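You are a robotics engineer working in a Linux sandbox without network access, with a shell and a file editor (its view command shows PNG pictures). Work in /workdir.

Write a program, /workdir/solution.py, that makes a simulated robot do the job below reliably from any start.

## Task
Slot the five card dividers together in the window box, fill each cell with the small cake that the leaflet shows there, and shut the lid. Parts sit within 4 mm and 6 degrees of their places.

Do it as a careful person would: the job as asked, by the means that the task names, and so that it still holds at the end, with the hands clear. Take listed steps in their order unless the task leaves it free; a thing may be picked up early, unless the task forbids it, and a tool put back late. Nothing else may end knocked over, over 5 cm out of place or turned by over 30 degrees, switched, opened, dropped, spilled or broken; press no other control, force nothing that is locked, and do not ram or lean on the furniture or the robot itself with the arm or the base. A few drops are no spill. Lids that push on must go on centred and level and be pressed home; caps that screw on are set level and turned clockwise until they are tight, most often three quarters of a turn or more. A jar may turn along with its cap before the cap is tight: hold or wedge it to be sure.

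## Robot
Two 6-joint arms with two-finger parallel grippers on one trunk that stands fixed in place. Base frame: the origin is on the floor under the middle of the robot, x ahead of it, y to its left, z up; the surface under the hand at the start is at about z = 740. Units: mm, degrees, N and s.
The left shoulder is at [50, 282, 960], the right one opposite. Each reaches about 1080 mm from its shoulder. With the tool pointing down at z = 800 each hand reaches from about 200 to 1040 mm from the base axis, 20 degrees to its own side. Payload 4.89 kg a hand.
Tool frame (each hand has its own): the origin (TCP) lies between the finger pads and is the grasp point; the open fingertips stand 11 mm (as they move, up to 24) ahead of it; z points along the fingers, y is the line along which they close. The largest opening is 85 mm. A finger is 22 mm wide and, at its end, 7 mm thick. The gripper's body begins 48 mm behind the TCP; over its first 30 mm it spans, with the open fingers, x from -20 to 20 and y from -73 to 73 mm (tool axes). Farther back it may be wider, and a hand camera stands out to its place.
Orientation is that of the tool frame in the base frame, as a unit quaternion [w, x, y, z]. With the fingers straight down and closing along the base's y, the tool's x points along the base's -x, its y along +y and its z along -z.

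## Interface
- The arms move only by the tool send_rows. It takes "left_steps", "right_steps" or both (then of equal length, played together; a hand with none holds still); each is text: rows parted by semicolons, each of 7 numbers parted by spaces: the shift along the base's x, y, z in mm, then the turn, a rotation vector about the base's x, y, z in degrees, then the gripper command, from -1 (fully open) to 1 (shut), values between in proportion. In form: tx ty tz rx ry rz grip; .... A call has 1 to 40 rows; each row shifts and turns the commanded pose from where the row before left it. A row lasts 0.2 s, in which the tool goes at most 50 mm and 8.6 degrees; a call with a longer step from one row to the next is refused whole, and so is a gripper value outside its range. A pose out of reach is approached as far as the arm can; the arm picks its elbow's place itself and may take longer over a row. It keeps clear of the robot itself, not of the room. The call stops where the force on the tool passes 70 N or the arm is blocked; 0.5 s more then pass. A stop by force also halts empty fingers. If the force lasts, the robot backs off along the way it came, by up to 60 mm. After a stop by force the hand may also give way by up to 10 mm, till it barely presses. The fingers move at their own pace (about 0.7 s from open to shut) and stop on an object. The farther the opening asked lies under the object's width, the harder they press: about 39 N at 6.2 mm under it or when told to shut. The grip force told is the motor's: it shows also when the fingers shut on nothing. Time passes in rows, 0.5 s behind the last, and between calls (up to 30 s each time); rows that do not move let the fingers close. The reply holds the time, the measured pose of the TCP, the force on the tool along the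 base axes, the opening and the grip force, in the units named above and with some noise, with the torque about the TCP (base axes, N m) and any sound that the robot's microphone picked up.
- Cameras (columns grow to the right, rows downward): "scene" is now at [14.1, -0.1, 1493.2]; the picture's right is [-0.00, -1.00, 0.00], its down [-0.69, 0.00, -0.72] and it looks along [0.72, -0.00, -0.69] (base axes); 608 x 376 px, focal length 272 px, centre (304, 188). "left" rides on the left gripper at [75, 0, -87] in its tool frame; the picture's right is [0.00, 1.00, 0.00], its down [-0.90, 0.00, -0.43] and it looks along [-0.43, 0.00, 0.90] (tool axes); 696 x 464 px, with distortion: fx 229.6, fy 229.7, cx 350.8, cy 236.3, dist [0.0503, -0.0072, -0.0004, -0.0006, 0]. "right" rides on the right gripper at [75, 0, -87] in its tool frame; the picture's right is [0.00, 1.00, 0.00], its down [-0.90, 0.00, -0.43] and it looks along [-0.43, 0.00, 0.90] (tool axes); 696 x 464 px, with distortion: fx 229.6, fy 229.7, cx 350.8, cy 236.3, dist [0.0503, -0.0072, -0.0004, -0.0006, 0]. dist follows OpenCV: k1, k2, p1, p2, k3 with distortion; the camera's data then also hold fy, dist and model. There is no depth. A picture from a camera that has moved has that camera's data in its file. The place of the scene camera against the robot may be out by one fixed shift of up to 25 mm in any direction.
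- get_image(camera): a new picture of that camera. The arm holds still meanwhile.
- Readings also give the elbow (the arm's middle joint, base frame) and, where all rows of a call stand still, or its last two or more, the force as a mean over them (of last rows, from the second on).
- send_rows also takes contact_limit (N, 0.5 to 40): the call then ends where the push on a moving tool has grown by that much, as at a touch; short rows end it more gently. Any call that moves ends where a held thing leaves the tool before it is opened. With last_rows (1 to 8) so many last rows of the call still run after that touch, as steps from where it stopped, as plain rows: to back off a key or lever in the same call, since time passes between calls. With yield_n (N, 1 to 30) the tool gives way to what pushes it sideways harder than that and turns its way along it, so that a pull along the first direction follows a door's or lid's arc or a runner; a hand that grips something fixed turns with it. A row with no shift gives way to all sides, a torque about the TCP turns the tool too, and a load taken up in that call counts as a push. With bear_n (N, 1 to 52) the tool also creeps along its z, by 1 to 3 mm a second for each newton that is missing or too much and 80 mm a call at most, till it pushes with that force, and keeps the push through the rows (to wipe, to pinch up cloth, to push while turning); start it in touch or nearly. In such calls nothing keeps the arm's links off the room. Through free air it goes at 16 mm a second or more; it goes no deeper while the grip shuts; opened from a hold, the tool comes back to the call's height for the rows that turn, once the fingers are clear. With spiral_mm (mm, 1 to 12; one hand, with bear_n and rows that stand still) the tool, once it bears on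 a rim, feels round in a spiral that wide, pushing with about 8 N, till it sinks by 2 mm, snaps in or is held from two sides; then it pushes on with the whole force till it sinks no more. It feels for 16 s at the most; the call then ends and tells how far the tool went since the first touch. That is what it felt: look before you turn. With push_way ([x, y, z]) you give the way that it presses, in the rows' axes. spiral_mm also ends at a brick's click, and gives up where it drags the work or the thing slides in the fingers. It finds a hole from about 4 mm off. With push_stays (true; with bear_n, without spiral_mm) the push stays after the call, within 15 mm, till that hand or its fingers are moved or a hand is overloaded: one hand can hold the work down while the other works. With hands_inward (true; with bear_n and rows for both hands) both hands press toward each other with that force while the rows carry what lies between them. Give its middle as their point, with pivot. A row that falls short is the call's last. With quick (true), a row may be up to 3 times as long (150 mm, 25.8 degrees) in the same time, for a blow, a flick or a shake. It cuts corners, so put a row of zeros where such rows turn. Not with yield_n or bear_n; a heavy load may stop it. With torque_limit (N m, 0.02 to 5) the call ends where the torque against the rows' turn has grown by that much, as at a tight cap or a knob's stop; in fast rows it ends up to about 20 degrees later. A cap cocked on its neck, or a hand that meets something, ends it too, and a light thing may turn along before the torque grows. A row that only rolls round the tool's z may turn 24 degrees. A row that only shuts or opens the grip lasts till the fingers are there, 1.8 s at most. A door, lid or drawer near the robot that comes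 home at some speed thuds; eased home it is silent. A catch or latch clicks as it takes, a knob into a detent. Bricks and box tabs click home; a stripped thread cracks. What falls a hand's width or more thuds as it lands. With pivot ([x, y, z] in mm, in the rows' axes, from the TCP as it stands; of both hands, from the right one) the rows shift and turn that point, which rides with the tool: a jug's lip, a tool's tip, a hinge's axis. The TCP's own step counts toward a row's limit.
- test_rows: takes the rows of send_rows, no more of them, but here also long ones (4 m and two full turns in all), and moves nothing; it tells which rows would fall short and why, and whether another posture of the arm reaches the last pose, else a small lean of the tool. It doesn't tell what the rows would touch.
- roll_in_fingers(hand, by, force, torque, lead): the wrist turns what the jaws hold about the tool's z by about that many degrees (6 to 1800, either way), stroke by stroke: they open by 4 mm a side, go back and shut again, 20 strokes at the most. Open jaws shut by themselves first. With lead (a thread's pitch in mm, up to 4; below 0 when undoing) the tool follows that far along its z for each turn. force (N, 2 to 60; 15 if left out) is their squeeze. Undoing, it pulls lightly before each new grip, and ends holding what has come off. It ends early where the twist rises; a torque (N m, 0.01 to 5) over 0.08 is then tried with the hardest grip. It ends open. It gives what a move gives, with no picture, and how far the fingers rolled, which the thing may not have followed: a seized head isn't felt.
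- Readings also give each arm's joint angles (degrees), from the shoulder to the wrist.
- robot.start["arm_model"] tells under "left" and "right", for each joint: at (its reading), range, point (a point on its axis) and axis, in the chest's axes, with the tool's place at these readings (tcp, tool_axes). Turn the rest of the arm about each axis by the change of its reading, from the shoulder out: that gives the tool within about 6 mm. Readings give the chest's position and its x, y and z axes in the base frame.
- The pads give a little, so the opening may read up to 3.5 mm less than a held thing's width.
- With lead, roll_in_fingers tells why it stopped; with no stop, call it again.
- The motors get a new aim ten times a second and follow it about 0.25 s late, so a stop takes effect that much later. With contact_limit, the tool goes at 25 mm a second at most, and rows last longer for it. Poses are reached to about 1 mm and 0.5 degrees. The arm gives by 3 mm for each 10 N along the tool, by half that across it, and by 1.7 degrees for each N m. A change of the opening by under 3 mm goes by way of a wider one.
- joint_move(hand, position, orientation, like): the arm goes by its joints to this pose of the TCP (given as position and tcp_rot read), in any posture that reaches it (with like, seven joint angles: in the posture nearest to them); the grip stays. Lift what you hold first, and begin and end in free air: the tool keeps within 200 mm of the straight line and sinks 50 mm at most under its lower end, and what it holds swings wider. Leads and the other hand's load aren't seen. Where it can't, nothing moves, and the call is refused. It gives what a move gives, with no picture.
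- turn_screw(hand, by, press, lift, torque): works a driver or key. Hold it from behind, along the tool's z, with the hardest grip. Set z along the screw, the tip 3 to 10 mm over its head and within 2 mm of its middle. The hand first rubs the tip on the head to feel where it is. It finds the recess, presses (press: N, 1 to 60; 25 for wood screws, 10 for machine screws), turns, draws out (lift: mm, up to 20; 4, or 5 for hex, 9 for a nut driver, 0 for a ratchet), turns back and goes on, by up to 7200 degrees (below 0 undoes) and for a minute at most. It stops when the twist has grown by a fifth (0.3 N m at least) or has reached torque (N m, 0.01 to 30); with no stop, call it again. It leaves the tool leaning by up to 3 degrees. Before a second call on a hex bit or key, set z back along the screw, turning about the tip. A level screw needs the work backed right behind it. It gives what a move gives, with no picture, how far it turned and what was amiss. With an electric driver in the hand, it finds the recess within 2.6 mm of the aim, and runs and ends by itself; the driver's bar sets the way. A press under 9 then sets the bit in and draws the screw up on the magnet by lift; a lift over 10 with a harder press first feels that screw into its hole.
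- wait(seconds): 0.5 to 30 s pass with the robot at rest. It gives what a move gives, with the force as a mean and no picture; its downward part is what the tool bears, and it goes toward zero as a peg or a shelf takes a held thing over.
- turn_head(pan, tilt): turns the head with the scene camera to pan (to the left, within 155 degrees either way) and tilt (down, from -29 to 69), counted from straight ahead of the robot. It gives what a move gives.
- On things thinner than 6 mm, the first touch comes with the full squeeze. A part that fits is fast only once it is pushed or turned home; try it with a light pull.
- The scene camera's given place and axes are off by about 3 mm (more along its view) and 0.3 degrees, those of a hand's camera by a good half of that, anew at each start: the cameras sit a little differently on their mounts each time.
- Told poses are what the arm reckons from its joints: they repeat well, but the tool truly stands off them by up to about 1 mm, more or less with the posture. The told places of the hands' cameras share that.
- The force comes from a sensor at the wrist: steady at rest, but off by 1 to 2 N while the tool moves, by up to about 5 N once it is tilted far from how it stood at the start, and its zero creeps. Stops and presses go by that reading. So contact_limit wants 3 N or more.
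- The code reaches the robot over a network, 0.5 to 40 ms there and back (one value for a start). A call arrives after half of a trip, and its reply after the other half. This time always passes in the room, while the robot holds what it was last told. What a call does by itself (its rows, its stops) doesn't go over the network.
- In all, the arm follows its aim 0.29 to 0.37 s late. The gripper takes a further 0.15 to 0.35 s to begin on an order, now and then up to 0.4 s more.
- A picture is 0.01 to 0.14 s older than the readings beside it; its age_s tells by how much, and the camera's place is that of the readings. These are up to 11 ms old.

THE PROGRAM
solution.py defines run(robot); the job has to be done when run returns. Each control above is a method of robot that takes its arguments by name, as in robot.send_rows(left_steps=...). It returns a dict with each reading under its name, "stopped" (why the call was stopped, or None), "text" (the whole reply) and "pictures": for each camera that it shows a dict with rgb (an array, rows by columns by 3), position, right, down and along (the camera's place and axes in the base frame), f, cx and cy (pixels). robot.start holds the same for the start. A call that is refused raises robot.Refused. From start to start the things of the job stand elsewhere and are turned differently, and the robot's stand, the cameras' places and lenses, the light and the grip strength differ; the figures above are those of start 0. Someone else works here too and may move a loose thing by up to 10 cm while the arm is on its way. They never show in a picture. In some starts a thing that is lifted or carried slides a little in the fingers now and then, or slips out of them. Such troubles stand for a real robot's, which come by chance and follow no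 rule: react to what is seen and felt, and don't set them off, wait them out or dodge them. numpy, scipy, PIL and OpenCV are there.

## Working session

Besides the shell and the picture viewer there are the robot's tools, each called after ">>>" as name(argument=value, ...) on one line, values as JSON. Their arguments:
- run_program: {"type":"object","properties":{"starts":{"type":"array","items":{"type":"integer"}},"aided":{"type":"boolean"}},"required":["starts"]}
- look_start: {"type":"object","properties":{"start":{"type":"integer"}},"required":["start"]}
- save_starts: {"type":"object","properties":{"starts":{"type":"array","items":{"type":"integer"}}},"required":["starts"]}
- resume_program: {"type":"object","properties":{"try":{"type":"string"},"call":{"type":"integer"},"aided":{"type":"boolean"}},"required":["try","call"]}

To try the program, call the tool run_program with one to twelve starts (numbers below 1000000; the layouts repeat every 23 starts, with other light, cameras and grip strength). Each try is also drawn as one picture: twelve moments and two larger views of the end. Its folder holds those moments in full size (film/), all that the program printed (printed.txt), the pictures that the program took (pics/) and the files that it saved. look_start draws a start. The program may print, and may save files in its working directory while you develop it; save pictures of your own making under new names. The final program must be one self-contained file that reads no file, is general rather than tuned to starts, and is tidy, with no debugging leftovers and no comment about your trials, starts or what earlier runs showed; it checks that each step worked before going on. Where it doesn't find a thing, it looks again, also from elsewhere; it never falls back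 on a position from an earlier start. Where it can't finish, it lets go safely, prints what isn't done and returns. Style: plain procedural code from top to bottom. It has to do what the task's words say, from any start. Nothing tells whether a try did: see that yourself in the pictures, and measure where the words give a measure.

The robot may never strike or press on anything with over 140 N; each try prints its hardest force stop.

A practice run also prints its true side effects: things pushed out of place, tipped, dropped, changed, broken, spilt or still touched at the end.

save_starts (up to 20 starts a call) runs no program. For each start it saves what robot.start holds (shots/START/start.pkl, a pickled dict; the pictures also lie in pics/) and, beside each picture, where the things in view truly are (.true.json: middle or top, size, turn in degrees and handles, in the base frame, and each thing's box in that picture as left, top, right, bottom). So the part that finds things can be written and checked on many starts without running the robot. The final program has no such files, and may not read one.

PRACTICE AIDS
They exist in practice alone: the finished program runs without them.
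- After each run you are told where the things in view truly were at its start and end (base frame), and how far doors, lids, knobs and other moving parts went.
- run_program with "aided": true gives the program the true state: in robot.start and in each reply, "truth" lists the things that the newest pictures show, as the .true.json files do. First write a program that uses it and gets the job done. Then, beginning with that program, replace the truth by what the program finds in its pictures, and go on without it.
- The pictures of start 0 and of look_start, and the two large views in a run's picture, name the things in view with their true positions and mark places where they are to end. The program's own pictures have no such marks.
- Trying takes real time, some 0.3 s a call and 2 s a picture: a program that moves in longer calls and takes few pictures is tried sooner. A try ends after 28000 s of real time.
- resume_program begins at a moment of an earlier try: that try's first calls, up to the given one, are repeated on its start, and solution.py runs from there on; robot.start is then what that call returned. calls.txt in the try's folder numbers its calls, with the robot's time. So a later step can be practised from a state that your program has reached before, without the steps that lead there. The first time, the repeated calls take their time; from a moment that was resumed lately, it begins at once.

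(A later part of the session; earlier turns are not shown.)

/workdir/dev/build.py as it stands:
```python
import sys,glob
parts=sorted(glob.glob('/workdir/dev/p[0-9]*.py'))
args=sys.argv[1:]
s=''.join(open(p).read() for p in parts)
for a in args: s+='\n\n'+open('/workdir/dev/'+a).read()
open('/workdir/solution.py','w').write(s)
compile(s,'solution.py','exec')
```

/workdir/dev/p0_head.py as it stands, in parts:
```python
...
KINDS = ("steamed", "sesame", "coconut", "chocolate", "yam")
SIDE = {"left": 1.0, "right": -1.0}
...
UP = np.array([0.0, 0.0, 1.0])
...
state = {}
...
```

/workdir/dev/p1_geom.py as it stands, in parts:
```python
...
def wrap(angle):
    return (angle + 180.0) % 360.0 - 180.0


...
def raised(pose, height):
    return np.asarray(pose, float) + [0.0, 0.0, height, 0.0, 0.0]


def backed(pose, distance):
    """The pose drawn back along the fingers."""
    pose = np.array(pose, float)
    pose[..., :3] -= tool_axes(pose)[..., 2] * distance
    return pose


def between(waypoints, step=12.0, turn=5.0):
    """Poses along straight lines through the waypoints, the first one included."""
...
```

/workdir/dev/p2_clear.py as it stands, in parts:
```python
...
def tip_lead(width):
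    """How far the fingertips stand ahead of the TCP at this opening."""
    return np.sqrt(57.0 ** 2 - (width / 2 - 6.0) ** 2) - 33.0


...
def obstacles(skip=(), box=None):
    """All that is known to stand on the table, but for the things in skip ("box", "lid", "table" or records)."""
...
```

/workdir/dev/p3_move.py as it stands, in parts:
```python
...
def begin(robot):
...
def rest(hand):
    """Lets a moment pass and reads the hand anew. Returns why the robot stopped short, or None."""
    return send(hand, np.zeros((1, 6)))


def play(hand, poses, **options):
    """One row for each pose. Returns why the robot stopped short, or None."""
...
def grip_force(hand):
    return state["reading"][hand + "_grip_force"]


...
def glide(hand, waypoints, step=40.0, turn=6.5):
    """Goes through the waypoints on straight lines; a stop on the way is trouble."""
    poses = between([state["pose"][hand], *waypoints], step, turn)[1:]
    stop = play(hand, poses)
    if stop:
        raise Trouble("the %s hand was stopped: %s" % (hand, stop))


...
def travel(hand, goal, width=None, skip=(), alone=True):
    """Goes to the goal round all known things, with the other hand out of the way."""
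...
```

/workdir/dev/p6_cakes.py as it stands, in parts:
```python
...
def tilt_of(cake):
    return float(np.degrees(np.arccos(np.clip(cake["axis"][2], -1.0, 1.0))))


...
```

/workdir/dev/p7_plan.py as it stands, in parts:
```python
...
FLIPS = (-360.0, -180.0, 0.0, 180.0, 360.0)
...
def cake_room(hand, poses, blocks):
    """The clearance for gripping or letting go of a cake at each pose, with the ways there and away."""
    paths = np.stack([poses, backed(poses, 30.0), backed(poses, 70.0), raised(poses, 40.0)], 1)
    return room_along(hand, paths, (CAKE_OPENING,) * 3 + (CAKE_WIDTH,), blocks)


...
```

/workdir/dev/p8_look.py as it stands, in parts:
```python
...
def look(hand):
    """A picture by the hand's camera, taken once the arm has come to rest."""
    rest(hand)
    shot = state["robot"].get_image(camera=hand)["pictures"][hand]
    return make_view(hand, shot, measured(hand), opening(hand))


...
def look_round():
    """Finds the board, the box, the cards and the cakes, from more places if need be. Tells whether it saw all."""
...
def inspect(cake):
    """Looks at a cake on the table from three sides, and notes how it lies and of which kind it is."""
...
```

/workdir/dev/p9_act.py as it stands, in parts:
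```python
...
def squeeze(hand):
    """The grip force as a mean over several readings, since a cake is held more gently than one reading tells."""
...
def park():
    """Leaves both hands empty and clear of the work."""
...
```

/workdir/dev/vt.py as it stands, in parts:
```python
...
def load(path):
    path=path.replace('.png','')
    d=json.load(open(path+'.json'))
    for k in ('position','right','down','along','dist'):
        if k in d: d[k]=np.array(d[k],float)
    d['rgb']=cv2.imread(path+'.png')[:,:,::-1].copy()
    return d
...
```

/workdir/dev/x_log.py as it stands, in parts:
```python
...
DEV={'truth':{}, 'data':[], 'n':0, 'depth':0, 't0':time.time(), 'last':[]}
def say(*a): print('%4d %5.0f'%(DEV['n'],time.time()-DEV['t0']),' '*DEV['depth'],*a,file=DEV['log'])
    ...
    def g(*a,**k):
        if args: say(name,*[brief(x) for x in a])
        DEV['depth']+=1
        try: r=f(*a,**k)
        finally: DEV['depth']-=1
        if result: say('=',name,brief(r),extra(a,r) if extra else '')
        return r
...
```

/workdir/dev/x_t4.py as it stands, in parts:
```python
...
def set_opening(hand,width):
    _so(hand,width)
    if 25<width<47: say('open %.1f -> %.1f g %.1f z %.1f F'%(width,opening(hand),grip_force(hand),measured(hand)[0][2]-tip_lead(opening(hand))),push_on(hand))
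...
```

>>> resume_program(try="031_start141", call=572, aided=true)

```text
start 141: the program ran to its end; ended at 1258 s after 206 calls; force stops 0; side effects: none; picture: runs/034_start141/film.png
truly, at the start (base frame, mm): window box middle [840.0, -5.0, 775.0], turned -93.0 degrees; long divider middle [788.0, -210.0, 766.0], turned 0.0 degrees; short divider middle [713.0, -248.0, 766.0], turned 0.0 degrees; short divider middle [713.0, -286.0, 766.0], turned 0.0 degrees; short divider middle [713.0, -324.0, 766.0], turned 0.0 degrees; short divider middle [713.0, -362.0, 766.0], turned 0.0 degrees; steamed cake middle [685.0, 225.0, 771.0], turned 98.0 degrees; steamed cake middle [686.0, 154.0, 771.0], turned 170.0 degrees; sesame ball middle [974.0, -270.0, 759.0], turned -90.0 degrees; sesame ball middle [716.0, 71.0, 771.0], turned 33.0 degrees; coconut cake middle [657.0, 364.0, 759.0], turned -69.0 degrees; coconut cake middle [660.0, -61.0, 771.0], turned -111.0 degrees; chocolate cake middle [844.0, 293.0, 771.0], turned -16.0 degrees; chocolate cake middle [944.0, 249.0, 771.0], turned -148.0 degrees; yam cake middle [991.0, -369.0, 759.0], turned 108.0 degrees; yam cake middle [677.0, -422.0, 759.0], turned 6.0 degrees
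truly, at the end (base frame, mm): window box middle [803.0, -3.0, 775.0], turned -112.0 degrees; long divider middle [804.0, -3.0, 769.0], turned 68.0 degrees; short divider middle [838.0, 80.0, 769.0], turned -26.0 degrees; short divider middle [815.0, 25.0, 769.0], turned -22.0 degrees; short divider middle [792.0, -30.0, 769.0], turned -26.0 degrees; short divider middle [769.0, -86.0, 769.0], turned -19.0 degrees; steamed cake middle [884.0, 100.0, 776.0], turned 91.0 degrees; steamed cake middle [820.0, 120.0, 774.0], turned -105.0 degrees; sesame ball middle [854.0, 41.0, 774.0], turned -65.0 degrees; sesame ball middle [796.0, 64.0, 774.0], turned 26.0 degrees; coconut cake middle [776.0, 10.0, 774.0], turned -18.0 degrees; coconut cake middle [832.0, -14.0, 774.0], turned -103.0 degrees; chocolate cake middle [807.0, -66.0, 776.0], turned 44.0 degrees; chocolate cake middle [745.0, -40.0, 776.0], turned 154.0 degrees; yam cake middle [736.0, -102.0, 774.0], turned 129.0 degrees; yam cake middle [787.0, -127.0, 774.0], turned -58.0 degrees
the left hand was stopped: stopped in row 3 (left hand): the held thing left the tool; the commanded pose is now the measured one
the left hand was stopped: stopped in row 3 (left hand): the held thing left the tool; the commanded pose is now the measured one
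```

```bash
cd /workdir; cat > dev/t.sh <<'E'
#!/bin/bash
grep -hE "${2:-TRUTH|fetch_stray|plan_fetch|rows|lift_cake|centre|square|INHAND|VERD|open |squeeze|PRINT|Error|line }" /workdir/runs/$1*/log.txt | sed 's/; the commanded pose is now the measured one//; s/stopped in row//' | cut -c6-${3:-300}
E
chmod +x dev/t.sh; dev/t.sh 034
```

```text
   44  TRUTH sh-90(y-0 t3) sh-30(y-0 t3) sh30(y-10 t0) sh90(y-6 t1) ste0(-7,-10,2 t91) ste1(1,-1,0 t0) ses2(1,-1,0 t0) ses3(3,-1,0 t0) coc5(2,1,0 t0) coc4(-0,0,0 t0) cho6(8,-3,2 t76) cho7(-6,-9,2 t76) yam9(-8,8,0 t0) yam8(2,2,0 t0)
   44  fetch_stray <steamed [869.8 104.  775.5] t85 q0.64 astray>
   45   = plan_fetch None 
   45  fetch_stray <chocolate [744.3 -40.  775.5] t78 q0.85 astray>
   48   = plan_fetch [left, [745.4 -41.7 800.8 -30.    0. ], [745.4 -41.7 806.8 -30.    0. ], 54.00, 41.00] 
   65   rows left [745.2 -41.8 806.1] F [ 0.4 -0.3  0.3] w 54.4 g 0.1 
   66   open 41.0 -> 41.3 g 0.0 z 784.0 F [ 0.2 -0.2  0.5]
   69   rows left [744.9 -42.6 801.2] F [ 0.1 -0.1  0.9] w 41.6 g 0.2 
   72    open 39.5 -> 38.7 g 0.2 z 779.0 F [0.3 0.1 0.8]
   76    squeeze 0.75
   77    rows left [744.6 -42.5 808.4] F [-0.2  0.1  0.1] w 42.4 g 0.1 STOP  3 (left hand): the held thing left the tool
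   82   squeeze 0.10
   85   INHAND chocolate cake [-1.   1.5  7.1] tilt 77
   91    rows left [652.3 136.4 799.1] F [ 0.3 -0.1  0.3] w 39.7 g 0.1 
  138  TRUTH sh-91(y-0 t2) sh-31(y-0 t2) sh29(y-10 t1) sh89(y-6 t0) ste0(-8,-10,2 t91) ste1(0,-1,0 t0) ses2(-0,-1,0 t0) ses3(2,-1,0 t0) coc5(1,1,0 t0) coc4(-1,-0,0 t0) cho6(7,-4,2 t76) cho7(-7,-10,2 t76) yam9(-9,7,0 t0) yam8(1,1,0 t0)
  138  fetch_stray <steamed [870.  104.  775.5] t86 q0.65 astray>
  138   = plan_fetch None 
  138  fetch_stray <chocolate [744.7 -40.9 775.5] t80 q0.86 astray>
  141   = plan_fetch [left, [745.8 -42.6 800.8 -30.    0. ], [745.8 -42.6 806.8 -30.    0. ], 54.00, 41.00] 
  157   rows left [745.2 -43.1 806.3] F [ 0.1 -0.2  0.5] w 54.4 g 0.1 
  158   open 41.0 -> 41.3 g 0.1 z 784.2 F [-0.1 -0.3  0.7]
  161   rows left [744.5 -43.1 800.5] F [ 0.2 -0.3  0.3] w 41.3 g 0.1 
  167    open 39.5 -> 39.7 g 1.0 z 778.5 F [0.  0.1 0.7]
  169    squeeze 0.97
  171   = lift_cake None w 39.7 g 0.0
  177    rows left [718.4 268.7 799.9] F [ 0.2 -0.1  0.8] w 39.2 g 0.1 
  208  TRUTH sh-90(y-0 t2) sh-30(y-0 t0) sh29(y-10 t0) sh90(y4 t3) ste0(-7,-10,2 t91) ste1(1,-1,0 t0) ses2(1,-1,0 t0) ses3(3,-1,0 t0) coc5(-1,1,0 t0) coc4(-0,0,0 t0) cho6(-3,-4,2 t76) cho7(-4,-8,2 t76) yam9(-6,7,0 t0) yam8(1,1,0 t0)
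  208  fetch_stray <steamed [870.1 104.  775.5] t86 q0.64 astray>
  209   = plan_fetch None 
  209  centre_cake <steamed [870.1 104.  775.5] t86 q0.64 astray>
  216   rows left [870.3 104.  819.7] F [ 0.1 -0.5  1. ] w 0.0 g 25.0 STOP  8 (left hand): the force on the tool changed by as much as was asked; the commanded pose now lies on the row's line, as far along as the tool got
  223  centre_cake <sesame [795.8  58.7 773.5] t0 q0.87 cell>
  232   rows right [795.8  58.1 816.1] F [-0.5 -0.2  1.1] w 0.0 g 20.9 STOP  8 (right hand): the force on the tool changed by as much as was asked; the commanded pose now lies on the row's line, as far along as the tool got
  237  centre_cake <coconut [776.3   5.8 773.5] t0 q0.73 cell>
  241   rows right [776.5   6.1 816.1] F [-0.3 -0.1  0.6] w 0.0 g 20.7 STOP  8 (right hand): the force on the tool changed by as much as was asked; the commanded pose now lies on the row's line, as far along as the tool got
  245  centre_cake <yam [ 736.5 -102.8  773.5] t0 q0.80 cell>
  249   rows right [ 736.1 -102.1  816.1] F [ 0.2 -0.5  1.6] w 0.0 g 21.2 STOP  8 (right hand): the force on the tool changed by as much as was asked; the commanded pose now lies on the row's line, as far along as the tool got
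  255  square_card <card 30 [ 712.2 -324.3   -0.1] box>
  260   rows right [752.4 -10.  811.5] F [-0.1  0.1  0.9] w 9.9 g 0.1 STOP  9 (right hand): the force on the tool changed by as much as was asked; the commanded pose now lies on the row's line, as far along as the tool got
  265  square_card <card 90 [ 712.2 -362.3   -0.1] box>
  269   rows right [724.8 -73.8 811.5] F [-0.9  0.3  0.9] w 9.9 g 0.1 STOP  10 (right hand): the force on the tool changed by as much as was asked; the commanded pose now lies on the row's line, as far along as the tool got
  307  TRUTH sh-90(y-0 t2) sh-30(y-0 t0) sh29(y-10 t0) sh90(y4 t3) ste0(-7,-2,2 t76) ste1(1,-1,0 t0) ses2(1,-1,0 t0) ses3(2,-0,0 t0) coc5(-1,1,0 t0) coc4(-0,0,0 t0) cho6(-3,-4,2 t76) cho7(-3,-9,2 t76) yam9(-2,7,0 t0) yam8(1,1,0 t0)
  307  fetch_stray <steamed [878.3  99.9 775.5] t77 q0.78 astray>
  308   = plan_fetch [left, [875.1  94.8 797.6  22.5   8. ], [875.1  94.8 806.6  22.5   8. ], 41.00, 41.00] 
  319   rows left [873.5  94.6 807.8] F [-0.2 -0.5  0.1] w 41.3 g 0.1 STOP  11 (left hand): the force on the tool changed by as much as was asked; the commanded pose now lies on the row's line, as far along as the tool got
  319   open 41.0 -> 41.3 g 0.0 z 785.8 F [ 0.3 -0.6 -0.2]
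  323   rows left [874.   94.9 801.2] F [ 0.2 -0.8  1.6] w 41.6 g 0.8 STOP  11 (left hand): the force on the tool changed by as much as was asked; the commanded pose now lies on the row's line, as far along as the tool got
  327    rows left [874.1  94.6 802. ] F [ 0.2 -0.7  0.8] w 40.3 g 1.1 STOP  1 (left hand): the held thing left the tool
  330    open 39.5 -> 40.3 g 0.6 z 779.8 F [-0.2 -0.5  0.6]
  334    squeeze 0.60
  336    open 41.0 -> 41.3 g 0.0 z 779.9 F [-0.1 -0.5  0. ]
  339    open 38.0 -> 38.4 g 1.7 z 779.6 F [ 0.1 -0.4  0.2]
  340    squeeze 1.75
  341    rows left [874.3  94.9 812.3] F [ 0.5 -1.   0.3] w 37.6 g 0.0 STOP  3 (left hand): the held thing left the tool
  343   squeeze 0.05
  345   INHAND steamed cake [-4.4 -1.8 11.3] tilt 76
  350    rows left [868.5 265.5 799.5] F [ 0.2 -0.4  0.4] w 37.6 g 0.1 
  354  VERDICT n=15 lo(-0.4,0.9,0 y1 t0) sh(-0.1,0.1,0 y-3 t0) sh(-0.5,0.2,0 y1 t0) sh(-0.8,0.3,0 y-3 t0) sh(-0.3,0.8,0 y4 t0) !!ste(-6.3,3.7,2 t76) ste(0.0,-1.0,0 t0) ses(-0.3,-1.0,0 t0) ses(1.0,-1.4,0 t0) coc(-1.5,1.1,0 t0) coc(-1.1,-0.0,0 t0) !!cho(-3.5,-2.9,2 t76) !!cho(-3.4,-8.1,2 t76) !!y
```

```bash
cd /workdir; python3 - <<'E'
import json,glob
for i in range(23):
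    T={}
    for f in glob.glob('shots/%d/pics/*.true.json'%i)+glob.glob('shots/%d/*.true.json'%i):
        d=json.load(open(f)); d=d if isinstance(d,list) else d.get('things',d)
        for t in d:
            if t.get('tilt',0)>10 and 'lid' not in t['name'] and 'leaf' not in t['name']: T[tuple(t['centre'])]=(t['name'][:3],t['tilt'],t['centre'])
    if T: print(i,list(T.values()))
E
python3 -c "
import json,glob
print(json.load(open(glob.glob('/workdir/shots/0/pics/*scene.true.json')[0]))[6:8])"
```

```text
0 [('coc', 180, [1004.0, 360.0, 759.0])]
1 [('yam', 180, [913.0, -304.0, 759.0])]
5 [('ses', 137, [1014.0, 470.0, 761.0]), ('coc', 23, [734.0, 410.0, 764.0])]
6 [('ses', 180, [1020.0, 199.0, 759.0]), ('cho', 180, [867.0, 362.0, 759.0])]
7 [('ste', 180, [827.0, 513.0, 759.0])]
8 [('cho', 180, [1019.0, 334.0, 759.0])]
10 [('ses', 180, [916.0, 363.0, 759.0]), ('yam', 180, [1024.0, -338.0, 759.0])]
12 [('cho', 76, [631.0, 525.0, 761.0])]
14 [('cho', 76, [918.0, 427.0, 761.0])]
15 [('ste', 22, [732.0, 411.0, 764.0]), ('ses', 180, [1016.0, 351.0, 759.0]), ('cho', 137, [1024.0, 281.0, 761.0])]
16 [('ses', 180, [743.0, 404.0, 759.0])]
17 [('ste', 76, [919.0, 327.0, 761.0]), ('ste', 180, [1024.0, 174.0, 759.0])]
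18 [('cho', 23, [671.0, 463.0, 764.0])]
20 [('ste', 180, [779.0, 365.0, 759.0]), ('coc', 180, [905.0, 356.0, 759.0]), ('cho', 23, [637.0, 310.0, 764.0])]Traceback (most recent call last):
  File "<string>", line 3, in <module>
    print(json.load(open(glob.glob('/workdir/shots/0/pics/*scene.true.json')[0]))[6:8])
          ~~~~~~~~~~~~~~~~~~~~~~~~~~~~~~~~~~~~~~~~~~~~~~~~~~~~~~~~~~~~~~~~~~~~~~~^^^^^
KeyError: slice(6, 8, None)
```

```bash
cd /workdir; cat > dev/x_t5.py <<'E'
def true_cake(c):
    T=[t for t in DEV['last'] if t['name'].split()[0] in KINDS]
    return min(T,key=lambda t:np.linalg.norm(t['centre']-c['middle']))
def run2(robot):
    begin(robot); look_round()
    cake=[c for c in state['cakes'] if 60<tilt_of(c)<150][0]; inspect(cake)
    for rise,turn in [(r,t) for r in (-3,0,3,5,7,9) for t in (0,90)]:
        yaw=np.degrees(np.arctan2(cake['axis'][1],cake['axis'][0]))+turn
        poses=backed([[*(cake['middle']+UP*rise),yaw+f,p] for p in (0,8,-8,16,-16) for f in FLIPS],tip_lead(39.5))
        G=[(abs(p[4]),h,p) for h in SIDE for r,p in zip(cake_room(h,poses,obstacles((cake,))),poses) if r>1]
        if not G: say('TEST no grip',rise,turn); continue
        _,hand,grip=min(G,key=lambda g:g[0])
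        travel(hand,raised(grip,45),56.0); look(hand); t=true_cake(cake); d=np.array(t['centre'])-cake['middle']; grip[:3]+=d; cake['middle']=cake['middle']+d
        glide(hand,[raised(grip,45),grip],10.0); out=[]
        for w in (39.5,38,36.5,35,33.5):
            set_opening(hand,w); f=[]
            for _ in range(4): rest(hand); f.append(grip_force(hand))
            out.append('%.1f:%.1f'%(w,np.mean(f)))
            if np.mean(f)>0.6: break
            set_opening(hand,56.0)
        s=play(hand,between([grip,raised(grip,16)],4.0)[1:]); g=squeeze(hand); look(hand); u=true_cake(cake)
        say('TEST',cake['kind'],'tilt',t['tilt'],'rise',rise,'turn',turn,'pitch',grip[4],*out,'->','STOP' if s else 'ok','g %.1f'%g,'moved',np.array(u['centre'])-t['centre'],'tilt',u['tilt'])
        play(hand,between([state['pose'][hand],grip],4.0)[1:]); set_opening(hand,56.0); glide(hand,[raised(grip,45)],10.0); look(hand); u=true_cake(cake)
        if np.linalg.norm(np.array(u['centre'])-t['centre'])>2.5 or abs(u['tilt']-t['tilt'])>5 or abs(wrap(u['yaw']-t['yaw']))>8:
            cake['middle']=np.array(u['centre'],float); inspect(cake)
        if tilt_of(cake)<45: break
    park()
_run=run2
E
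python3 dev/build.py x_log.py x_t5.py
```

```text
(no output)
```

>>> run_program(starts=[14,17,5], aided=true)

```text
start 14: the program ran to its end; ended at 509 s after 440 calls; force stops 0; side effects: none; picture: runs/035_start14/film.png
truly, at the start (base frame, mm): window box middle [934.0, 29.0, 775.0], turned 128.0 degrees; long divider middle [788.0, -160.0, 766.0], turned 0.0 degrees; short divider middle [713.0, -198.0, 766.0], turned 0.0 degrees; short divider middle [713.0, -236.0, 766.0], turned 0.0 degrees; short divider middle [713.0, -274.0, 766.0], turned 0.0 degrees; short divider middle [713.0, -312.0, 766.0], turned 0.0 degrees; steamed cake middle [640.0, 409.0, 759.0], turned 123.0 degrees; steamed cake middle [637.0, 21.0, 771.0], turned -40.0 degrees; sesame ball middle [744.0, -45.0, 771.0], turned 46.0 degrees; sesame ball middle [748.0, 366.0, 771.0], turned 4.0 degrees; coconut cake middle [658.0, -67.0, 771.0], turned 53.0 degrees; coconut cake middle [865.0, -397.0, 759.0], turned -151.0 degrees; chocolate cake middle [918.0, 427.0, 761.0], turned -5.0 degrees; chocolate cake middle [758.0, 245.0, 771.0], turned 64.0 degrees; yam cake middle [739.0, -378.0, 759.0], turned 145.0 degrees; yam cake middle [636.0, -371.0, 759.0], turned -148.0 degrees
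truly, at the end (base frame, mm): window box middle [934.0, 29.0, 775.0], turned 128.0 degrees; long divider middle [788.0, -160.0, 766.0], turned 0.0 degrees; short divider middle [713.0, -198.0, 766.0], turned 0.0 degrees; short divider middle [713.0, -236.0, 766.0], turned 0.0 degrees; short divider middle [713.0, -274.0, 766.0], turned 0.0 degrees; short divider middle [713.0, -312.0, 766.0], turned 0.0 degrees; steamed cake middle [640.0, 409.0, 759.0], turned 123.0 degrees; steamed cake middle [637.0, 21.0, 771.0], turned -40.0 degrees; sesame ball middle [744.0, -45.0, 771.0], turned 46.0 degrees; sesame ball middle [748.0, 366.0, 771.0], turned 4.0 degrees; coconut cake middle [658.0, -67.0, 771.0], turned 53.0 degrees; coconut cake middle [865.0, -397.0, 759.0], turned -151.0 degrees; chocolate cake middle [916.0, 429.0, 761.0], turned 7.0 degrees; chocolate cake middle [758.0, 245.0, 771.0], turned 64.0 degrees; yam cake middle [739.0, -378.0, 759.0], turned 145.0 degrees; yam cake middle [636.0, -371.0, 759.0], turned -148.0 degrees

start 17: the program ran to its end; ended at 450 s after 398 calls; force stops 0; side effects: none; picture: runs/035_start17/film.png
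truly, at the start (base frame, mm): window box middle [879.0, -112.0, 775.0], turned 27.0 degrees; long divider middle [788.0, -260.0, 766.0], turned 0.0 degrees; short divider middle [713.0, -298.0, 766.0], turned 0.0 degrees; short divider middle [713.0, -336.0, 766.0], turned 0.0 degrees; short divider middle [713.0, -374.0, 766.0], turned 0.0 degrees; short divider middle [713.0, -412.0, 766.0], turned 0.0 degrees; steamed cake middle [919.0, 327.0, 761.0], turned -47.0 degrees; steamed cake middle [1024.0, 174.0, 759.0], turned 6.0 degrees; sesame ball middle [977.0, -460.0, 759.0], turned -28.0 degrees; sesame ball middle [945.0, 111.0, 771.0], turned 47.0 degrees; coconut cake middle [789.0, 202.0, 771.0], turned -104.0 degrees; coconut cake middle [780.0, -469.0, 759.0], turned 111.0 degrees; chocolate cake middle [666.0, 164.0, 771.0], turned 20.0 degrees; chocolate cake middle [766.0, 276.0, 771.0], turned 16.0 degrees; yam cake middle [936.0, -315.0, 771.0], turned -141.0 degrees; yam cake middle [656.0, -179.0, 771.0], turned -37.0 degrees
truly, at the end (base frame, mm): window box middle [879.0, -112.0, 775.0], turned 27.0 degrees; long divider middle [788.0, -260.0, 766.0], turned 0.0 degrees; short divider middle [713.0, -298.0, 766.0], turned 0.0 degrees; short divider middle [713.0, -336.0, 766.0], turned 0.0 degrees; short divider middle [713.0, -374.0, 766.0], turned 0.0 degrees; short divider middle [713.0, -412.0, 766.0], turned 0.0 degrees; steamed cake middle [919.0, 325.0, 761.0], turned 28.0 degrees; steamed cake middle [1024.0, 174.0, 759.0], turned 6.0 degrees; sesame ball middle [977.0, -460.0, 759.0], turned -28.0 degrees; sesame ball middle [945.0, 111.0, 771.0], turned 47.0 degrees; coconut cake middle [789.0, 202.0, 771.0], turned -104.0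 degrees; coconut cake middle [780.0, -469.0, 759.0], turned 111.0 degrees; chocolate cake middle [666.0, 164.0, 771.0], turned 20.0 degrees; chocolate cake middle [766.0, 276.0, 771.0], turned 16.0 degrees; yam cake middle [936.0, -315.0, 771.0], turned -141.0 degrees; yam cake middle [656.0, -179.0, 771.0], turned -37.0 degrees

start 5: the program ran to its end; ended at 213 s after 195 calls; force stops 0; side effects: none; picture: runs/035_start5/film.png
truly, at the start (base frame, mm): window box middle [893.0, 76.0, 775.0], turned 1.0 degrees; long divider middle [888.0, -160.0, 766.0], turned 0.0 degrees; short divider middle [813.0, -198.0, 766.0], turned 0.0 degrees; short divider middle [813.0, -236.0, 766.0], turned 0.0 degrees; short divider middle [813.0, -274.0, 766.0], turned 0.0 degrees; short divider middle [813.0, -312.0, 766.0], turned 0.0 degrees; steamed cake middle [754.0, 331.0, 771.0], turned -13.0 degrees; steamed cake middle [928.0, 423.0, 759.0], turned -84.0 degrees; sesame ball middle [923.0, -402.0, 759.0], turned 110.0 degrees; sesame ball middle [1014.0, 470.0, 761.0], turned 63.0 degrees; coconut cake middle [734.0, 410.0, 764.0], turned -108.0 degrees; coconut cake middle [806.0, -361.0, 759.0], turned -118.0 degrees; chocolate cake middle [808.0, 210.0, 771.0], turned 67.0 degrees; chocolate cake middle [961.0, 316.0, 771.0], turned 24.0 degrees; yam cake middle [912.0, -297.0, 771.0], turned -178.0 degrees; yam cake middle [862.0, -35.0, 771.0], turned 109.0 degrees
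truly, at the end (base frame, mm): window box middle [893.0, 76.0, 775.0], turned 1.0 degrees; long divider middle [888.0, -160.0, 766.0], turned 0.0 degrees; short divider middle [813.0, -198.0, 766.0], turned 0.0 degrees; short divider middle [813.0, -236.0, 766.0], turned 0.0 degrees; short divider middle [813.0, -274.0, 766.0], turned 0.0 degrees; short divider middle [813.0, -312.0, 766.0], turned 0.0 degrees; steamed cake middle [754.0, 331.0, 771.0], turned -13.0 degrees; steamed cake middle [928.0, 423.0, 759.0], turned -84.0 degrees; sesame ball middle [923.0, -402.0, 759.0], turned 110.0 degrees; sesame ball middle [1016.0, 471.0, 761.0], turned 66.0 degrees; coconut cake middle [734.0, 410.0, 764.0], turned -108.0 degrees; coconut cake middle [806.0, -361.0, 759.0], turned -118.0 degrees; chocolate cake middle [808.0, 210.0, 771.0], turned 67.0 degrees; chocolate cake middle [961.0, 316.0, 771.0], turned 24.0 degrees; yam cake middle [912.0, -297.0, 771.0], turned -178.0 degrees; yam cake middle [862.0, -35.0, 771.0], turned 109.0 degrees
```

```bash
cd /workdir; dev/t.sh 035 "TEST|Error|line "
```

```text
   85  TEST chocolate tilt 76 rise -3 turn 0 pitch 0.0 39.5:1.1 -> ok g 0.8 moved [ 0. -1. 16.] tilt 76
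  124  TEST chocolate tilt 76 rise -3 turn 90 pitch 0.0 39.5:0.4 38.0:1.2 -> STOP g 0.5 moved [0. 0. 0.] tilt 90
  178  TEST chocolate tilt 95 rise 0 turn 0 pitch 0.0 39.5:0.8 -> ok g 1.1 moved [-1.  0. 16.] tilt 95
  215  TEST chocolate tilt 95 rise 0 turn 90 pitch 0.0 39.5:0.1 38.0:0.5 36.5:0.8 -> ok g 0.9 moved [ 0.  0. 16.] tilt 95
  263  TEST chocolate tilt 95 rise 3 turn 0 pitch 0.0 39.5:0.3 38.0:1.2 -> ok g 1.1 moved [ 0.  0. 16.] tilt 95
  316  TEST chocolate tilt 95 rise 3 turn 90 pitch 0.0 39.5:0.0 38.0:0.1 36.5:0.8 -> ok g 0.4 moved [ 0. -1. 15.] tilt 95
  355  TEST chocolate tilt 95 rise 5 turn 0 pitch 0.0 39.5:0.0 38.0:0.4 36.5:1.3 -> ok g 1.3 moved [-1.  0. 16.] tilt 94
  381  TEST chocolate tilt 95 rise 5 turn 90 pitch 0.0 39.5:0.1 38.0:0.7 -> ok g 0.7 moved [ 0. -1. 15.] tilt 94
  407  TEST chocolate tilt 95 rise 7 turn 0 pitch 0.0 39.5:0.0 38.0:0.0 36.5:0.7 -> ok g 0.0 moved [-1.  0.  0.] tilt 95
  456  TEST chocolate tilt 95 rise 7 turn 90 pitch 0.0 39.5:0.0 38.0:0.0 36.5:0.4 35.0:1.8 -> STOP g 0.1 moved [0. 0. 0.] tilt 95
  517  TEST chocolate tilt 95 rise 9 turn 0 pitch 0.0 39.5:0.1 38.0:0.0 36.5:0.1 35.0:0.4 33.5:1.3 -> ok g 1.3 moved [ 0. -1. 16.] tilt 96
  546  TEST chocolate tilt 95 rise 9 turn 90 pitch 0.0 39.5:0.1 38.0:0.1 36.5:0.6 -> ok g 0.1 moved [ 0. -1.  0.] tilt 95
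   90  TEST steamed tilt 76 rise -3 turn 0 pitch 0.0 39.5:1.0 -> ok g 0.7 moved [ 0.  0. 16.] tilt 76
  118  TEST steamed tilt 76 rise -3 turn 90 pitch 0.0 39.5:0.8 -> ok g 0.1 moved [0. 1. 0.] tilt 82
  165  TEST steamed tilt 76 rise 0 turn 0 pitch 0.0 39.5:1.0 -> ok g 1.1 moved [ 0.  0. 15.] tilt 77
  200  TEST steamed tilt 76 rise 0 turn 90 pitch 0.0 39.5:0.3 38.0:0.8 -> ok g 0.1 moved [0. 0. 0.] tilt 88
  250  TEST steamed tilt 95 rise 3 turn 0 pitch 0.0 39.5:1.4 -> ok g 1.2 moved [ 0.  0. 16.] tilt 95
  297  TEST steamed tilt 95 rise 3 turn 90 pitch 0.0 39.5:0.1 38.0:0.1 36.5:1.4 -> ok g 1.6 moved [ 0. -1. 16.] tilt 95
  338  TEST steamed tilt 95 rise 5 turn 0 pitch 0.0 39.5:0.5 38.0:1.0 -> ok g 0.8 moved [ 0.  0. 15.] tilt 95
  368  TEST steamed tilt 95 rise 5 turn 90 pitch 0.0 39.5:0.1 38.0:0.2 36.5:0.8 -> ok g 1.0 moved [ 0. -1. 16.] tilt 95
  397  TEST steamed tilt 95 rise 7 turn 0 pitch 0.0 39.5:0.1 38.0:0.1 36.5:0.7 -> STOP g 0.1 moved [1. 0. 0.] tilt 95
  417  TEST steamed tilt 95 rise 7 turn 90 pitch 0.0 39.5:0.0 38.0:0.7 -> ok g 0.1 moved [0. 0. 0.] tilt 95
  456  TEST steamed tilt 95 rise 9 turn 0 pitch 0.0 39.5:0.1 38.0:0.1 36.5:0.7 -> ok g 0.1 moved [0. 0. 0.] tilt 95
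  500  TEST steamed tilt 95 rise 9 turn 90 pitch 0.0 39.5:0.1 38.0:0.0 36.5:0.7 -> STOP g 0.1 moved [0. 0. 0.] tilt 95
   86  TEST sesame tilt 137 rise -3 turn 0 pitch 16.0 39.5:1.1 -> ok g 0.7 moved [ 0.  0. 16.] tilt 136
   93  TEST no grip -3 90
  112  TEST sesame tilt 136 rise 0 turn 0 pitch 16.0 39.5:1.2 -> ok g 1.0 moved [ 0.  0. 15.] tilt 136
  120  TEST no grip 0 90
  141  TEST sesame tilt 136 rise 3 turn 0 pitch 16.0 39.5:1.2 -> ok g 0.8 moved [ 0. -1. 16.] tilt 136
  148  TEST no grip 3 90
  166  TEST sesame tilt 136 rise 5 turn 0 pitch 16.0 39.5:0.8 -> ok g 0.0 moved [0. 0. 0.] tilt 136
  172  TEST no grip 5 90
  195  TEST sesame tilt 136 rise 7 turn 0 pitch 16.0 39.5:0.0 38.0:0.7 -> ok g 0.1 moved [0. 0. 0.] tilt 136
  199  TEST no grip 7 90
  242  TEST sesame tilt 136 rise 9 turn 0 pitch 16.0 39.5:0.1 38.0:0.1 36.5:0.4 35.0:1.4 -> STOP g 0.1 moved [0. 0. 0.] tilt 136
  250  TEST no grip 9 90
```

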